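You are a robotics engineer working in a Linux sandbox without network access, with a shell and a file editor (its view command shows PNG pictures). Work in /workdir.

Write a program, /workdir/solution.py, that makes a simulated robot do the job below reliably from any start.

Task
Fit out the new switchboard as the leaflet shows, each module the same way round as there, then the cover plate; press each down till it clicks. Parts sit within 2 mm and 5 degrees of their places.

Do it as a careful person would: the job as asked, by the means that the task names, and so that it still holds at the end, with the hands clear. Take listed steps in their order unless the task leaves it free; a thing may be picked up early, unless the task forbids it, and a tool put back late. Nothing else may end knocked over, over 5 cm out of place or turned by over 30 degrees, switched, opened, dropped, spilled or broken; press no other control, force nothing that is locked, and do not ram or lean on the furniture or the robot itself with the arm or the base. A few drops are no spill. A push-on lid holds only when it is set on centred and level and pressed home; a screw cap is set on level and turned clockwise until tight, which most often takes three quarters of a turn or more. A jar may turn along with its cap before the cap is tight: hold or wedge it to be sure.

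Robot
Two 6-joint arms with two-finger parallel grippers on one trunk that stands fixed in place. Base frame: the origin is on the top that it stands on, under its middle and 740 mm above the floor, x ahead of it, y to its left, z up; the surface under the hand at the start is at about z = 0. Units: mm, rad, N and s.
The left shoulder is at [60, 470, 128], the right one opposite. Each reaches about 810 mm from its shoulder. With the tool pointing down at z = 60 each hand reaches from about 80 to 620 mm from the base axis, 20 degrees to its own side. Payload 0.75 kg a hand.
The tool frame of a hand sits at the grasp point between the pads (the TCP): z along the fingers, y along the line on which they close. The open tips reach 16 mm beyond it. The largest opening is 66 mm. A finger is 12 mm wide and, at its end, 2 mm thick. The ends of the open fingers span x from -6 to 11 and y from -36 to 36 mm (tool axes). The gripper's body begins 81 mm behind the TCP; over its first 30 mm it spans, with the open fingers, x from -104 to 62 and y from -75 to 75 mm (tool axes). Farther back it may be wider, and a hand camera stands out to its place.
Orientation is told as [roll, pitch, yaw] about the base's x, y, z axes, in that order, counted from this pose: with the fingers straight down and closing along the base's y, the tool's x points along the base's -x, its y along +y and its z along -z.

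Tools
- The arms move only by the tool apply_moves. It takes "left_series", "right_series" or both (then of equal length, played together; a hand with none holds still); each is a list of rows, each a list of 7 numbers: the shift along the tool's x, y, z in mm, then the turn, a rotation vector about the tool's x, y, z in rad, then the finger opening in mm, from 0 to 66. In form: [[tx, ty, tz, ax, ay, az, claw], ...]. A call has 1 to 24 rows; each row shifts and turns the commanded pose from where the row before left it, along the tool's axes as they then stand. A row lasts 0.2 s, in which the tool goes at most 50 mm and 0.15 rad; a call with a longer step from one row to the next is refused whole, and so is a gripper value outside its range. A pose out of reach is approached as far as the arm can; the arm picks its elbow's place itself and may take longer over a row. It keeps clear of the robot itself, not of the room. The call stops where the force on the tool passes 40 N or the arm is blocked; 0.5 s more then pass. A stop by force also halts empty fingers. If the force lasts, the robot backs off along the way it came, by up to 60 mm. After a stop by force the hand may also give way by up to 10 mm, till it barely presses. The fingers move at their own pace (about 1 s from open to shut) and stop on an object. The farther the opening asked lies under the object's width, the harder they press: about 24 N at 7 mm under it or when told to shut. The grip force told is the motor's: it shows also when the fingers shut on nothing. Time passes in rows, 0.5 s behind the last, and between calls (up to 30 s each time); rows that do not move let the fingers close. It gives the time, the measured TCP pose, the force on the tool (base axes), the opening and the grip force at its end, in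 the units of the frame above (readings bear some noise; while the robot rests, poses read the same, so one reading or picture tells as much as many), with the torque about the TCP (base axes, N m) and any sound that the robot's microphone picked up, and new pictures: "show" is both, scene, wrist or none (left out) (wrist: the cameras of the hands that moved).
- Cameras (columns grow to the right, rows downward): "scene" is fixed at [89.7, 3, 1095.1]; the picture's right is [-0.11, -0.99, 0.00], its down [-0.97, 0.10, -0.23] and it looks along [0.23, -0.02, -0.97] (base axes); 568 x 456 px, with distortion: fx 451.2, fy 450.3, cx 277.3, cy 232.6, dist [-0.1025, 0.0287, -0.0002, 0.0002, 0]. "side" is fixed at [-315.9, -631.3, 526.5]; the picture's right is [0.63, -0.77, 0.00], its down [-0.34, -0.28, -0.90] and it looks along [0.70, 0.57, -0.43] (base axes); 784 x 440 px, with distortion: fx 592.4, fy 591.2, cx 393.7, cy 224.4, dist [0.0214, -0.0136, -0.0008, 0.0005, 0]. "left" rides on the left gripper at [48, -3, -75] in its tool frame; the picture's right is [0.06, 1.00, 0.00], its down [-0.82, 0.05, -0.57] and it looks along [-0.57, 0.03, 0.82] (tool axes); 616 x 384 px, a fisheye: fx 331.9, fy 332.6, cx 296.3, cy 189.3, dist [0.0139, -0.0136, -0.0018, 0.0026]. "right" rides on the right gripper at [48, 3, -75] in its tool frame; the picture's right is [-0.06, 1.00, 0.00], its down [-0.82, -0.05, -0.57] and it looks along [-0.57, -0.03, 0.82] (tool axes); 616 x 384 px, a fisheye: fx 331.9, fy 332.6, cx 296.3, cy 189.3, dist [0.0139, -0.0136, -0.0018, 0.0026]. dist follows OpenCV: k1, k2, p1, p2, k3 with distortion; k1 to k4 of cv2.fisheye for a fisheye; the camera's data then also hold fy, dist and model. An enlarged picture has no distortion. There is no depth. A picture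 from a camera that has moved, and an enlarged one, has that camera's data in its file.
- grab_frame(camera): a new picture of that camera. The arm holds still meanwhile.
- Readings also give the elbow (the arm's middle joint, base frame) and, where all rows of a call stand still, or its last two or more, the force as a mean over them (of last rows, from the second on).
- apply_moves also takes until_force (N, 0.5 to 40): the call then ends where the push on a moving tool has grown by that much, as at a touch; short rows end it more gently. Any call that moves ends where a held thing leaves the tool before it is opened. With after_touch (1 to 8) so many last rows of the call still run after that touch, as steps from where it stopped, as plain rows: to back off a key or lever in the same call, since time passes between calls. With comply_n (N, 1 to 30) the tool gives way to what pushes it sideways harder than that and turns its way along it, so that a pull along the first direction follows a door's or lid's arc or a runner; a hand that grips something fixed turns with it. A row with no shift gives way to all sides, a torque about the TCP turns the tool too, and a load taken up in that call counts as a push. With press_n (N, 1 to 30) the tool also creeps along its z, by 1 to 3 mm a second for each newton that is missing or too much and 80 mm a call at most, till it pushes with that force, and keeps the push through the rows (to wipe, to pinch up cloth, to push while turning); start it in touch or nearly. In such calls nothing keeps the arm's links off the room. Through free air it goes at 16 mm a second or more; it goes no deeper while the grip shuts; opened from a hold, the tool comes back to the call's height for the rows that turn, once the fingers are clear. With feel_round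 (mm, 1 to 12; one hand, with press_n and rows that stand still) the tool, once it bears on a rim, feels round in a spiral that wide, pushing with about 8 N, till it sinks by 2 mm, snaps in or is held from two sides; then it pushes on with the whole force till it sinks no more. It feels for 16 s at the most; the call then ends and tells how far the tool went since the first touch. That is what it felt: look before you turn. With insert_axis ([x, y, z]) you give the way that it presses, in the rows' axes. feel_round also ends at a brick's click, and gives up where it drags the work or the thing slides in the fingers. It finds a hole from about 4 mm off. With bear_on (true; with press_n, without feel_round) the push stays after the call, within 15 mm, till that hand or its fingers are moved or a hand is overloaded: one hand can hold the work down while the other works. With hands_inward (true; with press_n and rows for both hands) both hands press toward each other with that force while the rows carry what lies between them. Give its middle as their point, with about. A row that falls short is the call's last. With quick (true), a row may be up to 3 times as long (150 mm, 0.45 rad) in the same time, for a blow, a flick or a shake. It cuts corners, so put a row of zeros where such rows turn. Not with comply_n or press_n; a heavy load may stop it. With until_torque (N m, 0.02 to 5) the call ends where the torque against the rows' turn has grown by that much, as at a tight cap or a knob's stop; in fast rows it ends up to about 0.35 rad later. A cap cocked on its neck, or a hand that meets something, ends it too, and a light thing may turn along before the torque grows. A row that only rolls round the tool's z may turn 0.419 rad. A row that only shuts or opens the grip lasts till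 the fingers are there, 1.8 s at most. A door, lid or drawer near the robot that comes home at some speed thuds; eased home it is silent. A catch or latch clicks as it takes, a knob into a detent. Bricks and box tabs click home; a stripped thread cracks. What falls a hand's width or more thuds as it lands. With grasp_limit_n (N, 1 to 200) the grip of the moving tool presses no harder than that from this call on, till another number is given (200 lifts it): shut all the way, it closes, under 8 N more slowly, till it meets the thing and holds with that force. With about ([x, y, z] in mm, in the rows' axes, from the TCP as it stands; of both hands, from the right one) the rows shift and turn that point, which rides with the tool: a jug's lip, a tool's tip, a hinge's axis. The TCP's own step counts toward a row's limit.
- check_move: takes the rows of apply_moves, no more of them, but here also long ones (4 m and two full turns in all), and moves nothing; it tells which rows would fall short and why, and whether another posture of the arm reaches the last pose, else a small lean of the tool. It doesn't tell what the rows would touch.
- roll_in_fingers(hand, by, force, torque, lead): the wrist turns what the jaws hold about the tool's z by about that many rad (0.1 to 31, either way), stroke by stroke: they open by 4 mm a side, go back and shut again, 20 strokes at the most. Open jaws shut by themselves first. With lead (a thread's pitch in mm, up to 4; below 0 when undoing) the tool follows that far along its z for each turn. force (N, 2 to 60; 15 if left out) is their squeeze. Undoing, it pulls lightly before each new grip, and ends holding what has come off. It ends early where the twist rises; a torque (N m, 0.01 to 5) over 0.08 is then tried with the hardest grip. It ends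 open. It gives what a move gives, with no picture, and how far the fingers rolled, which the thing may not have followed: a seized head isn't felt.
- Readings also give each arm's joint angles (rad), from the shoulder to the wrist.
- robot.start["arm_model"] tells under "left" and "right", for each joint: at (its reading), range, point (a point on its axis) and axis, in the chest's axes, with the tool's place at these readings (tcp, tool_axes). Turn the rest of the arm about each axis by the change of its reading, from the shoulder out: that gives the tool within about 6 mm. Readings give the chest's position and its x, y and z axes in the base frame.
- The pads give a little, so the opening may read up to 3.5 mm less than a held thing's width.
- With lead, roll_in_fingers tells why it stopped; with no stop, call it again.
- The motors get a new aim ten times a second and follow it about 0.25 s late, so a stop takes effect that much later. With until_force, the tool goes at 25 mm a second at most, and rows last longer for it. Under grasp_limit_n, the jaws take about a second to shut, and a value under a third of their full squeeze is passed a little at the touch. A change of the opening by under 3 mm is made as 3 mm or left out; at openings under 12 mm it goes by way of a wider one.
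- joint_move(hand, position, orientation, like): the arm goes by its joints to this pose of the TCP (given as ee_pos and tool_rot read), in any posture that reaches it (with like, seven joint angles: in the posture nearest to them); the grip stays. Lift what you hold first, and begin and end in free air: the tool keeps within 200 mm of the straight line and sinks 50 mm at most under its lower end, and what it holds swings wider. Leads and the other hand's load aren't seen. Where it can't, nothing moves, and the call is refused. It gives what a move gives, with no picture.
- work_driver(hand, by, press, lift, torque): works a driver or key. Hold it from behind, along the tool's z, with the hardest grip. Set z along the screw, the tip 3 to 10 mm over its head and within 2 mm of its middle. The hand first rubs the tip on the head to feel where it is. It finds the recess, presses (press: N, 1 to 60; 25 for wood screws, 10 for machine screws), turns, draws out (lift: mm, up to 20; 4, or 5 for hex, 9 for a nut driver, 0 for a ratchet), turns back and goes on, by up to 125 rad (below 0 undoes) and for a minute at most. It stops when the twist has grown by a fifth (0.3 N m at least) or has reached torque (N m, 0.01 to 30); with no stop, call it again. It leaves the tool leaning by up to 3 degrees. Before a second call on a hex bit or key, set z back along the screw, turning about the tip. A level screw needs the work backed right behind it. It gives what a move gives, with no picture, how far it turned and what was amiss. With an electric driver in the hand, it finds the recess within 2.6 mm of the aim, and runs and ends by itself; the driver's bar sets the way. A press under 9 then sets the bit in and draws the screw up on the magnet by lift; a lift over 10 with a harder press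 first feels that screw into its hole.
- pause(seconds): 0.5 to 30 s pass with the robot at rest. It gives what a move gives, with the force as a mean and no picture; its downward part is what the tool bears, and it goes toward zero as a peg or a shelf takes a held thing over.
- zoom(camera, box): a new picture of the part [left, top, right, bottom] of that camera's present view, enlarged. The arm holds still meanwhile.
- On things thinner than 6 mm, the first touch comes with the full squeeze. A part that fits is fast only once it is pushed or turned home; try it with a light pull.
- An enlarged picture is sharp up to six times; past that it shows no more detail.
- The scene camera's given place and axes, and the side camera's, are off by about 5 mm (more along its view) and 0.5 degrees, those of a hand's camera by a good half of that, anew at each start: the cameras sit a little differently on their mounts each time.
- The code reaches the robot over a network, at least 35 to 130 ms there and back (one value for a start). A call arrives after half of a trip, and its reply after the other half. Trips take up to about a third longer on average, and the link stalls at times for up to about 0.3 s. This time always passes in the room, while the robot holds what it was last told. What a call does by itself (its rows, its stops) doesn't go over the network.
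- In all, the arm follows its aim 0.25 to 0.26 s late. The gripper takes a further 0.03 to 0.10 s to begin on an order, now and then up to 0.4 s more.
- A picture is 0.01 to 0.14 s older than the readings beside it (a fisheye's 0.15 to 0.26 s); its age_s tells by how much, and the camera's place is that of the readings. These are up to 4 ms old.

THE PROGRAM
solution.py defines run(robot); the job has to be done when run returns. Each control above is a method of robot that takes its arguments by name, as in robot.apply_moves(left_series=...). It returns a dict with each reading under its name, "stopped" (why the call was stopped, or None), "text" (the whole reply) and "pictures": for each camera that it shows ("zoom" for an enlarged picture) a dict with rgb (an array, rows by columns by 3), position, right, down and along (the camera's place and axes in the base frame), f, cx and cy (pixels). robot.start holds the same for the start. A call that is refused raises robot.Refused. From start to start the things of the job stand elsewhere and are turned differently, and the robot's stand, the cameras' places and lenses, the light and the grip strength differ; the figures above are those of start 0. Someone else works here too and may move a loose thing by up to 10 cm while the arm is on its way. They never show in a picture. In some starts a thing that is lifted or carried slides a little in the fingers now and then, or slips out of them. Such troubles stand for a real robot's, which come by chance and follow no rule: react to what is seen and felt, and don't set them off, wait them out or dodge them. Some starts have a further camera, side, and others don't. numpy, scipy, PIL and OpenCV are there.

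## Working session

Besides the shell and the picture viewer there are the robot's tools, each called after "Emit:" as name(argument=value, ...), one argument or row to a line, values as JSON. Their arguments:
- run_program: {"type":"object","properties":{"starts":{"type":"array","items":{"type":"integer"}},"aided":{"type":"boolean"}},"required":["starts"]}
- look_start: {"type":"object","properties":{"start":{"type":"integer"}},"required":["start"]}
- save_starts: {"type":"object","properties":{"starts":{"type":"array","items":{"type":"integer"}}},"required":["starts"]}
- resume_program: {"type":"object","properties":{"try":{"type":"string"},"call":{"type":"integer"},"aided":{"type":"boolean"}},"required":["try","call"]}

Start 0 reads:
time: 0.0
left_ee_pos: [338.0, 379.6, 300.3]
left_tool_rot: [0.005, 0.01, 0.0]
left_wrist_force: [0.5, 0.1, -0.9]
left_torque: [0.06, 0.02, -0.03]
left_finger_gap: 66.0
left_gripper_force: 0.0
left_joint angles: [0.316, -0.188, 0.0, 1.538, 0.0, 1.806, 0.314]
left_elbow: [62.0, 468.8, 434.1]
right_ee_pos: [395.0, -469.4, 203.4]
right_tool_rot: [0.002, 0.014, 0.004]
right_wrist_force: [0.1, 0.1, 0.3]
right_torque: [0.04, 0.01, -0.01]
right_finger_gap: 66.0
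right_gripper_force: 0.0
right_joint angles: [0.002, -0.066, 0.0, 1.731, 0.0, 1.491, -0.003]
right_elbow: [100.1, -469.9, 431.0]
chest position: [-0.1, -0.0, 128.1]
chest axes: [[1.0, 0.0, 0.0], [0.0, 1.0, 0.0], [0.0, 0.0, 1.0]]
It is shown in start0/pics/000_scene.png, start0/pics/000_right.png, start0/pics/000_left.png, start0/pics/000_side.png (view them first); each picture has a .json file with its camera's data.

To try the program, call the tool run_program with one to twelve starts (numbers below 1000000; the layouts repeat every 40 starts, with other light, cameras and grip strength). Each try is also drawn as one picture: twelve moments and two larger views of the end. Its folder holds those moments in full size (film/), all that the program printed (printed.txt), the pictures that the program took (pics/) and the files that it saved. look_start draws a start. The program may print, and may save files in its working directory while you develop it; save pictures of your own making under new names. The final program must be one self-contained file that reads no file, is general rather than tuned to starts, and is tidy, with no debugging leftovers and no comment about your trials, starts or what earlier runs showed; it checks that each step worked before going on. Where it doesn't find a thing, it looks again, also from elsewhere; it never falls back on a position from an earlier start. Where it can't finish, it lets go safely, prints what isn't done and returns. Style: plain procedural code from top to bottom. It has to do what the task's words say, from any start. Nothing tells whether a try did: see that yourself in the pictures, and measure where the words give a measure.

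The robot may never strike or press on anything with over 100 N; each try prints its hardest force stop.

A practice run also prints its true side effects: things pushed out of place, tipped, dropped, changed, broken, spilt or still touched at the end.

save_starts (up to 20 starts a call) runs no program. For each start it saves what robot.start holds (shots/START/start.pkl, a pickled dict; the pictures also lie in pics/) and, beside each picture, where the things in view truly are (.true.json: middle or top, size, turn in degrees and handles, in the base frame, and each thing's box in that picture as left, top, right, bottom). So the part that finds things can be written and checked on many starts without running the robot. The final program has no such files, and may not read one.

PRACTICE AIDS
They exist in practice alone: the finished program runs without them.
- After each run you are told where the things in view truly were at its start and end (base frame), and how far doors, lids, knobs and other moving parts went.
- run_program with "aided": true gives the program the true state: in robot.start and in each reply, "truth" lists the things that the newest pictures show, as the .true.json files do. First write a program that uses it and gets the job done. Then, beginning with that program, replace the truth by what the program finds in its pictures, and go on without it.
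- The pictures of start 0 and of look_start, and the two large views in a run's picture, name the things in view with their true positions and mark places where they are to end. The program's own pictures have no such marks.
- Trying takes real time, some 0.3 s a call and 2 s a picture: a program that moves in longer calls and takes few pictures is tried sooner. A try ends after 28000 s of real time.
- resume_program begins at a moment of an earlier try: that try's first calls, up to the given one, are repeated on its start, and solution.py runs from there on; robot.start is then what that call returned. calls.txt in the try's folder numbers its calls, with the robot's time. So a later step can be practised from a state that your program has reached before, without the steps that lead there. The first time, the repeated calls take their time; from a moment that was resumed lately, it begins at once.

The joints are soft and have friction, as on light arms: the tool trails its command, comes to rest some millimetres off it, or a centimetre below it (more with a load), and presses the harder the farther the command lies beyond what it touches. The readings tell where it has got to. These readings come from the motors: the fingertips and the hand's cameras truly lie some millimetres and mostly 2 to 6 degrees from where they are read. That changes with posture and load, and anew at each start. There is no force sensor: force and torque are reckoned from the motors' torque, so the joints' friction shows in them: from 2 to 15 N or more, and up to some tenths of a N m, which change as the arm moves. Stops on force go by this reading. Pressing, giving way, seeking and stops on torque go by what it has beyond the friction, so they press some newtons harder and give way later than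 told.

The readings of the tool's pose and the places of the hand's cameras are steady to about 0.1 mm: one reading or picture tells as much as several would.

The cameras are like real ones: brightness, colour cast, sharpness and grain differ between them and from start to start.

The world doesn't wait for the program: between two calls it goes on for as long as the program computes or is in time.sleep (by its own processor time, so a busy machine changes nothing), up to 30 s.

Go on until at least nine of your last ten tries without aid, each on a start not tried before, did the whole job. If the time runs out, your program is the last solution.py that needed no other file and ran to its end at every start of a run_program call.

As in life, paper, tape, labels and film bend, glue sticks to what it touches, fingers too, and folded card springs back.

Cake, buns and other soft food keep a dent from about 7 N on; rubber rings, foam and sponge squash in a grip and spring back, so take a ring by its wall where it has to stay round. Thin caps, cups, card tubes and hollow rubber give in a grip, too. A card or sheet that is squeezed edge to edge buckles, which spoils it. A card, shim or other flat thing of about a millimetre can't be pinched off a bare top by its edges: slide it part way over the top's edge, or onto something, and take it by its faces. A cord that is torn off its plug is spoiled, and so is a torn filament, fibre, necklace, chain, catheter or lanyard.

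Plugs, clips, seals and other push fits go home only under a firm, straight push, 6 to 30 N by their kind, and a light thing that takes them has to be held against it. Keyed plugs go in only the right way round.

```bash
cd /workdir; ls -laR . | head -50; cat start0/pics/*.json; nproc; free -g; python3 -c "import cv2, scipy, numpy; print(cv2.__version__, scipy.__version__, numpy.__version__)"
```

```text
.:
total 16
drwxr-xr-x  4 agent agent 4096 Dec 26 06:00 .
drwxr-xr-x 22 root  root  4096 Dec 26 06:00 ..
drwxr-xr-x  2 agent agent 4096 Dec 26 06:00 pics
drwxr-xr-x  3 agent agent 4096 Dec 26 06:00 start0

./pics:
total 8
drwxr-xr-x 2 agent agent 4096 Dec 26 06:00 .
drwxr-xr-x 4 agent agent 4096 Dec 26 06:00 ..

./start0:
total 12
drwxr-xr-x 3 agent agent 4096 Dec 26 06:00 .
drwxr-xr-x 4 agent agent 4096 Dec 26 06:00 ..
drwxr-xr-x 2 agent agent 4096 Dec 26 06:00 pics

./start0/pics:
total 1480
drwxr-xr-x 2 agent agent   4096 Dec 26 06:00 .
drwxr-xr-x 3 agent agent   4096 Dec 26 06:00 ..
-rw-r--r-- 1 agent agent    272 Jan  1  1970 000_left.json
-rw-r--r-- 1 agent agent 305071 Jan  1  1970 000_left.png
-rw-r--r-- 1 agent agent    274 Jan  1  1970 000_right.json
-rw-r--r-- 1 agent agent 289310 Jan  1  1970 000_right.png
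-rw-r--r-- 1 agent agent    273 Jan  1  1970 000_scene.json
-rw-r--r-- 1 agent agent 349543 Jan  1  1970 000_scene.png
-rw-r--r-- 1 agent agent    273 Jan  1  1970 000_side.json
-rw-r--r-- 1 agent agent 539352 Jan  1  1970 000_side.png
{"position": [292.1, 376.4, 376.0], "right": [-0.0601, 0.9982, 0.0042], "down": [0.8231, 0.0471, 0.5658], "along": [0.5647, 0.0375, -0.8245], "f": 331.9, "cx": 296.3, "cy": 189.3, "fy": 332.6, "dist": [0.0139, -0.0136, -0.0018, 0.0026], "model": "fisheye", "age_s": 0.209}{"position": [347.6, -467.1, 279.8], "right": [0.0556, 0.9985, -0.0006], "down": [0.8251, -0.0456, 0.563], "along": [0.5622, -0.0318, -0.8264], "f": 331.9, "cx": 296.3, "cy": 189.3, "fy": 332.6, "dist": [0.0139, -0.0136, -0.0018, 0.0026], "model": "fisheye", "age_s": 0.184}{"position": [89.7, 3.0, 1095.1], "right": [-0.1065, -0.9943, 0.0], "down": [-0.9668, 0.1036, -0.2338], "along": [0.2325, -0.0249, -0.9723], "f": 451.2, "cx": 277.3, "cy": 232.6, "fy": 450.3, "dist": [-0.1025, 0.0287, -0.0002, 0.0002, 0], "model": "radial", "age_s": 0.031}{"position": [-315.9, -631.3, 526.5], "right": [0.6344, -0.773, 0.0], "down": [-0.3363, -0.276, -0.9004], "along": [0.6961, 0.5712, -0.435], "f": 592.4, "cx": 393.7, "cy": 224.4, "fy": 591.2, "dist": [0.0214, -0.0136, -0.0008, 0.0005, 0], "model": "radial", "age_s": 0.031}2
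               total        used        free      shared  buff/cache   available
Mem:               3           0           3           0           0           3
Swap:              0           0           0
4.12.0 1.16.1 2.3.5
```

View /workdir/start0/pics/000_scene.png

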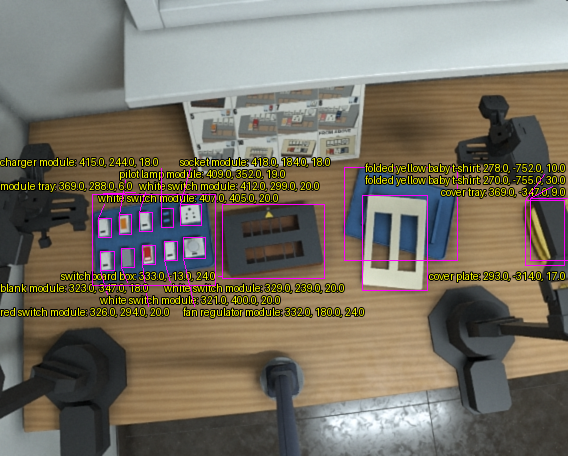

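View /workdir/start0/pics/000_right.png

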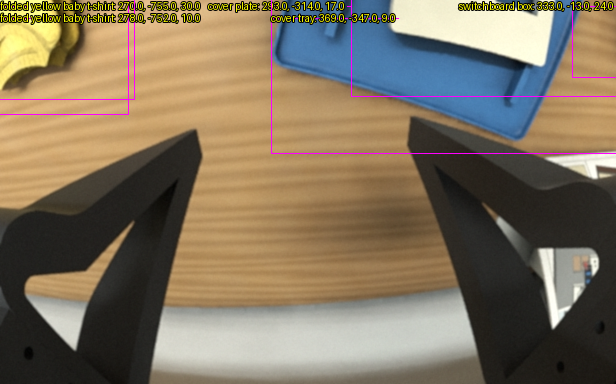

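View /workdir/start0/pics/000_left.png

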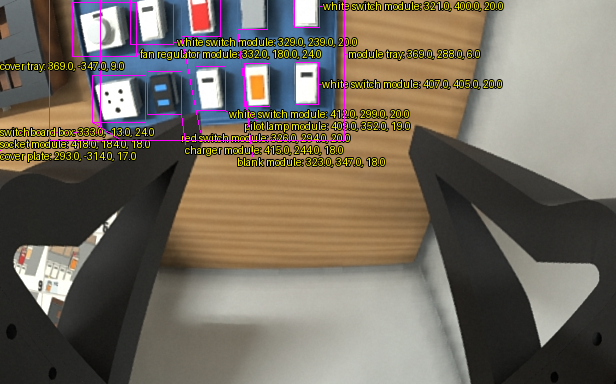

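View /workdir/start0/pics/000_side.png

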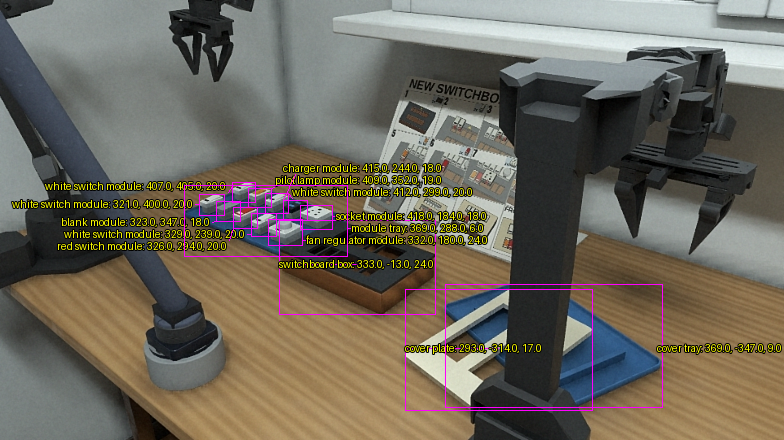

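Emit:
save_starts(
  starts=[0,1,2,3,4,5,6,7,8,9,10,11,12,13,14,15,16,17,18,19],
)

```text
shots/0: start.pkl, pics/000_scene.true.json, pics/000_right.true.json, pics/000_left.true.json, pics/000_side.true.json
shots/1: start.pkl, pics/000_scene.true.json, pics/000_right.true.json, pics/000_left.true.json, pics/000_side.true.json
shots/2: start.pkl, pics/000_scene.true.json, pics/000_right.true.json, pics/000_left.true.json, pics/000_side.true.json
shots/3: start.pkl, pics/000_scene.true.json, pics/000_right.true.json, pics/000_left.true.json, pics/000_side.true.json
shots/4: start.pkl, pics/000_scene.true.json, pics/000_right.true.json, pics/000_left.true.json, pics/000_side.true.json
shots/5: start.pkl, pics/000_scene.true.json, pics/000_right.true.json, pics/000_left.true.json, pics/000_side.true.json
shots/6: start.pkl, pics/000_scene.true.json, pics/000_right.true.json, pics/000_left.true.json, pics/000_side.true.json
shots/7: start.pkl, pics/000_scene.true.json, pics/000_right.true.json, pics/000_left.true.json, pics/000_side.true.json
shots/8: start.pkl, pics/000_scene.true.json, pics/000_right.true.json, pics/000_left.true.json, pics/000_side.true.json
shots/9: start.pkl, pics/000_scene.true.json, pics/000_right.true.json, pics/000_left.true.json, pics/000_side.true.json
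shots/10: start.pkl, pics/000_scene.true.json, pics/000_right.true.json, pics/000_left.true.json, pics/000_side.true.json
shots/11: start.pkl, pics/000_scene.true.json, pics/000_right.true.json, pics/000_left.true.json, pics/000_side.true.json
shots/12: start.pkl, pics/000_scene.true.json, pics/000_right.true.json, pics/000_left.true.json, pics/000_side.true.json
shots/13: start.pkl, pics/000_scene.true.json, pics/000_right.true.json, pics/000_left.true.json, pics/000_side.true.json
shots/14: start.pkl, pics/000_scene.true.json, pics/000_right.true.json, pics/000_left.true.json, pics/000_side.true.json
shots/15: start.pkl, pics/000_scene.true.json, pics/000_right.true.json, pics/000_left.true.json, pics/000_side.true.json
shots/16: start.pkl, pics/000_scene.true.json, pics/000_right.true.json, pics/000_left.true.json, pics/000_side.true.json
shots/17: start.pkl, pics/000_scene.true.json, pics/000_right.true.json, pics/000_left.true.json, pics/000_side.true.json
shots/18: start.pkl, pics/000_scene.true.json, pics/000_right.true.json, pics/000_left.true.json, pics/000_side.true.json
shots/19: start.pkl, pics/000_scene.true.json, pics/000_right.true.json, pics/000_left.true.json, pics/000_side.true.json
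```

Emit:
save_starts(
  starts=[20,21,22,23,24,25,26,27,28,29,30,31,32,33,34,35,36,37,38,39],
)

```text
shots/20: start.pkl, pics/000_scene.true.json, pics/000_right.true.json, pics/000_left.true.json, pics/000_side.true.json
shots/21: start.pkl, pics/000_scene.true.json, pics/000_right.true.json, pics/000_left.true.json, pics/000_side.true.json
shots/22: start.pkl, pics/000_scene.true.json, pics/000_right.true.json, pics/000_left.true.json, pics/000_side.true.json
shots/23: start.pkl, pics/000_scene.true.json, pics/000_right.true.json, pics/000_left.true.json, pics/000_side.true.json
shots/24: start.pkl, pics/000_scene.true.json, pics/000_right.true.json, pics/000_left.true.json, pics/000_side.true.json
shots/25: start.pkl, pics/000_scene.true.json, pics/000_right.true.json, pics/000_left.true.json, pics/000_side.true.json
shots/26: start.pkl, pics/000_scene.true.json, pics/000_right.true.json, pics/000_left.true.json, pics/000_side.true.json
shots/27: start.pkl, pics/000_scene.true.json, pics/000_right.true.json, pics/000_left.true.json, pics/000_side.true.json
shots/28: start.pkl, pics/000_scene.true.json, pics/000_right.true.json, pics/000_left.true.json, pics/000_side.true.json
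shots/29: start.pkl, pics/000_scene.true.json, pics/000_right.true.json, pics/000_left.true.json, pics/000_side.true.json
shots/30: start.pkl, pics/000_scene.true.json, pics/000_right.true.json, pics/000_left.true.json, pics/000_side.true.json
shots/31: start.pkl, pics/000_scene.true.json, pics/000_right.true.json, pics/000_left.true.json, pics/000_side.true.json
shots/32: start.pkl, pics/000_scene.true.json, pics/000_right.true.json, pics/000_left.true.json, pics/000_side.true.json
shots/33: start.pkl, pics/000_scene.true.json, pics/000_right.true.json, pics/000_left.true.json, pics/000_side.true.json
shots/34: start.pkl, pics/000_scene.true.json, pics/000_right.true.json, pics/000_left.true.json, pics/000_side.true.json
shots/35: start.pkl, pics/000_scene.true.json, pics/000_right.true.json, pics/000_left.true.json, pics/000_side.true.json
shots/36: start.pkl, pics/000_scene.true.json, pics/000_right.true.json, pics/000_left.true.json, pics/000_side.true.json
shots/37: start.pkl, pics/000_scene.true.json, pics/000_right.true.json, pics/000_left.true.json, pics/000_side.true.json
shots/38: start.pkl, pics/000_scene.true.json, pics/000_right.true.json, pics/000_left.true.json, pics/000_side.true.json
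shots/39: start.pkl, pics/000_scene.true.json, pics/000_right.true.json, pics/000_left.true.json, pics/000_side.true.json
```

```bash
cd /workdir; ls shots/0 shots/0/pics; cat shots/0/pics/000_scene.true.json; python3 -c "
import pickle
d=pickle.load(open('shots/0/start.pkl','rb'))
for k,v in d.items():
    if k=='pictures':
        for c,p in v.items(): print(c,{a:(b if a!='rgb' else b.shape) for a,b in p.items()})
    else: print(k,repr(v))
"
```

```text
shots/0:
pics
start.pkl

shots/0/pics:
000_left.json
000_left.png
000_left.true.json
000_right.json
000_right.png
000_right.true.json
000_scene.json
000_scene.png
000_scene.true.json
000_side.json
000_side.png
000_side.true.json
{"time_s": 0.0, "things": [{"name": "switchboard box", "centre": [333.0, -13.0, 24.0], "size": [225.0, 159.0, 47.0], "yaw": -88.0, "tilt": 0, "foot_top_z": [0.0, 47.0], "box": [222, 204, 324, 278]}, {"name": "white switch module", "centre": [407.0, 405.0, 20.0], "size": [23.0, 44.0, 31.0], "yaw": -87.0, "tilt": 0, "foot_top_z": [4.0, 35.0], "box": [98, 218, 111, 237]}, {"name": "white switch module", "centre": [329.0, 239.0, 20.0], "size": [23.0, 44.0, 31.0], "yaw": -87.0, "tilt": 0, "foot_top_z": [4.0, 35.0], "box": [164, 241, 177, 260]}, {"name": "white switch module", "centre": [412.0, 299.0, 20.0], "size": [23.0, 44.0, 31.0], "yaw": -87.0, "tilt": 0, "foot_top_z": [4.0, 35.0], "box": [139, 212, 152, 231]}, {"name": "white switch module", "centre": [321.0, 400.0, 20.0], "size": [23.0, 44.0, 31.0], "yaw": -87.0, "tilt": 0, "foot_top_z": [4.0, 35.0], "box": [100, 251, 114, 270]}, {"name": "fan regulator module", "centre": [332.0, 180.0, 24.0], "size": [46.0, 44.0, 39.0], "yaw": -87.0, "tilt": 0, "foot_top_z": [4.0, 43.0], "box": [183, 237, 205, 258]}, {"name": "pilot lamp module", "centre":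 [409.0, 352.0, 19.0], "size": [23.0, 44.0, 30.0], "yaw": -87.0, "tilt": 0, "foot_top_z": [4.0, 35.0], "box": [119, 214, 131, 234]}, {"name": "red switch module", "centre": [326.0, 294.0, 20.0], "size": [23.0, 44.0, 31.0], "yaw": -87.0, "tilt": 0, "foot_top_z": [4.0, 35.0], "box": [142, 245, 155, 264]}, {"name": "socket module", "centre": [418.0, 184.0, 18.0], "size": [46.0, 44.0, 28.0], "yaw": -87.0, "tilt": 0, "foot_top_z": [4.0, 32.0], "box": [180, 204, 201, 225]}, {"name": "charger module", "centre": [415.0, 244.0, 18.0], "size": [23.0, 44.0, 28.0], "yaw": -87.0, "tilt": 0, "foot_top_z": [4.0, 32.0], "box": [161, 208, 173, 227]}, {"name": "blank module", "centre": [323.0, 347.0, 18.0], "size": [23.0, 44.0, 28.0], "yaw": -87.0, "tilt": 0, "foot_top_z": [4.0, 32.0], "box": [121, 248, 134, 267]}, {"name": "cover plate", "centre": [293.0, -314.0, 17.0], "size": [225.0, 147.0, 8.0], "yaw": -12.0, "tilt": 6, "foot_top_z": [1.0, 34.0], "box": [362, 195, 427, 290]}, {"name": "cover tray", "centre": [369.0, -347.0, 9.0], "size": [260.0, 190.0, 18.0], "yaw": -112.0, "tilt": 0, "foot_top_z": [0.0, 18.0], "box": [344, 167, 457, 260]}, {"name": "module tray", "centre": [369.0, 288.0, 6.0], "size": [300.0, 190.0, 12.0], "yaw": -87.0, "tilt": 0, "foot_top_z": [0.0, 12.0], "box": [92, 194, 215, 285]}, {"name": "folded yellow baby t-shirt", "centre": [270.0, -755.0, 30.0], "size": [163.0, 178.0, 20.0], "yaw": -89.0, "tilt": 0, "foot_top_z": [20.0, 40.0], "box": [530, 198, 575, 260]}, {"name": "folded yellow baby t-shirt", "centre": [278.0, -752.0, 10.0], "size": [163.0, 178.0, 20.0], "yaw": -91.0, "tilt": 0, "foot_top_z": [-2.0, 22.0], "box": [525, 200, 564, 265]}]}stopped None
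text 'time: 0.0\nleft_ee_pos: [338.0, 379.6, 300.3]\nleft_tool_rot: [0.005, 0.01, 0.0]\nleft_wrist_force: [0.5, 0.1, -0.9]\nleft_torque: [0.06, 0.02, -0.03]\nleft_finger_gap: 66.0\nleft_gripper_force: 0.0\nleft_joint angles: [0.316, -0.188, 0.0, 1.538, 0.0, 1.806, 0.314]\nleft_elbow: [62.0, 468.8, 434.1]\nright_ee_pos: [395.0, -469.4, 203.4]\nright_tool_rot: [0.002, 0.014, 0.004]\nright_wrist_force: [0.1, 0.1, 0.3]\nright_torque: [0.04, 0.01, -0.01]\nright_finger_gap: 66.0\nright_gripper_force: 0.0\nright_joint angles: [0.002, -0.066, 0.0, 1.731, 0.0, 1.491, -0.003]\nright_elbow: [100.1, -469.9, 431.0]\nchest position: [-0.1, -0.0, 128.1]\nchest axes: [[1.0, 0.0, 0.0], [0.0, 1.0, 0.0], [0.0, 0.0, 1.0]]'
time 0.0
left_ee_pos [338.0, 379.6, 300.3]
left_tool_rot [0.005, 0.01, 0.0]
left_wrist_force [0.5, 0.1, -0.9]
left_torque [0.06, 0.02, -0.03]
left_finger_gap 66.0
left_gripper_force 0.0
left_joint angles [0.316, -0.188, 0.0, 1.538, 0.0, 1.806, 0.314]
left_elbow [62.0, 468.8, 434.1]
right_ee_pos [395.0, -469.4, 203.4]
right_tool_rot [0.002, 0.014, 0.004]
right_wrist_force [0.1, 0.1, 0.3]
right_torque [0.04, 0.01, -0.01]
right_finger_gap 66.0
right_gripper_force 0.0
right_joint angles [0.002, -0.066, 0.0, 1.731, 0.0, 1.491, -0.003]
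right_elbow [100.1, -469.9, 431.0]
chest position [-0.1, -0.0, 128.1]
chest axes [[1.0, 0.0, 0.0], [0.0, 1.0, 0.0], [0.0, 0.0, 1.0]]
scene {'position': array([  89.7,    3. , 1095.1]), 'right': array([-0.1065, -0.9943,  0.    ]), 'down': array([-0.9668,  0.1036, -0.2338]), 'along': array([ 0.2325, -0.0249, -0.9723]), 'f': 451.2, 'cx': 277.3, 'cy': 232.6, 'fy': 450.3, 'dist': array([-0.1025,  0.0287, -0.0002,  0.0002,  0.    ]), 'model': 'radial', 'age_s': 0.031, 'rgb': (456, 568, 3)}
right {'position': array([ 347.6, -467.1,  279.8]), 'right': array([ 5.560e-02,  9.985e-01, -6.000e-04]), 'down': array([ 0.8251, -0.0456,  0.563 ]), 'along': array([ 0.5622, -0.0318, -0.8264]), 'f': 331.9, 'cx': 296.3, 'cy': 189.3, 'fy': 332.6, 'dist': array([ 0.0139, -0.0136, -0.0018,  0.0026]), 'model': 'fisheye', 'age_s': 0.184, 'rgb': (384, 616, 3)}
left {'position': array([292.1, 376.4, 376. ]), 'right': array([-0.0601,  0.9982,  0.0042]), 'down': array([0.8231, 0.0471, 0.5658]), 'along': array([ 0.5647,  0.0375, -0.8245]), 'f': 331.9, 'cx': 296.3, 'cy': 189.3, 'fy': 332.6, 'dist': array([ 0.0139, -0.0136, -0.0018,  0.0026]), 'model': 'fisheye', 'age_s': 0.209, 'rgb': (384, 616, 3)}
side {'position': array([-315.9, -631.3,  526.5]), 'right': array([ 0.6344, -0.773 ,  0.    ]), 'down': array([-0.3363, -0.276 , -0.9004]), 'along': array([ 0.6961,  0.5712, -0.435 ]), 'f': 592.4, 'cx': 393.7, 'cy': 224.4, 'fy': 591.2, 'dist': array([ 0.0214, -0.0136, -0.0008,  0.0005,  0.    ]), 'model': 'radial', 'age_s': 0.031, 'rgb': (440, 784, 3)}
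arm_model {'left': {'at': [0.31521, -0.18937, 0.0, 1.53781, -0.00052, 1.80572, 0.31451], 'range': [[-3.05433, 3.05433], [-1.81514, 1.22173], [0.0, 0.0], [0.03491, 3.10669], [-3.05433, 3.05433], [-1.8326, 2.19911], [-3.05433, 3.05433]], 'point': [[60.0, 470.0, -48.0], [60.0, 470.0, 0.0], [60.0, 470.0, 0.0], [61.9, 469.4, 305.9], [247.4, 408.9, 350.0], [340.1, 378.7, 372.0], [338.9, 379.1, 267.3]], 'axis': [[0.0, 0.0, -1.0], [0.31, 0.9507, 0.0], [0.0, 0.0, 0.0], [0.31, 0.9507, 0.0], [-0.9273, 0.3024, -0.2205], [0.3099, 0.9508, 0.0005], [0.0117, -0.0044, 0.9999]], 'slides': [False, False, False, False, False, False, False], 'tcp': [337.9, 379.5, 172.3], 'tool_axes': [[-0.9999, -0.0003, 0.0109], [-0.0003, 1.0, 0.0044], [-0.0109, 0.0044, -0.9999]]}, 'right': {'at': [0.00105, -0.06632, 0.0, 1.73172, 0.00087, 1.49138, -0.00401], 'range': [[-3.05433, 3.05433], [-1.81514, 1.22173], [0.0, 0.0], [0.03491, 3.10669], [-3.05433, 3.05433], [-1.8326, 2.19911], [-3.05433, 3.05433]], 'point': [[60.0, -470.0, -48.0], [60.0, -470.0, 0.0], [60.0, -470.0, 0.0], [99.5, -470.0, 303.3], [298.6, -469.7, 284.5], [398.2, -469.6, 275.0], [396.6, -469.5, 170.3]], 'axis': [[0.0, 0.0, 1.0], [-0.0011, 1.0, 0.0], [0.0, 0.0, 0.0], [-0.0011, 1.0, 0.0], [0.9955, 0.0011, -0.0943], [-0.001, 1.0, 0.0008], [-0.0151, 0.0008, -0.9999]], 'slides': [False, False, False, False, False, False, False], 'tcp': [395.2, -469.5, 75.3], 'tool_axes': [[-0.9999, -0.0042, 0.0143], [-0.0042, 1.0, 0.0009], [-0.0143, 0.0008, -0.9999]]}}
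```

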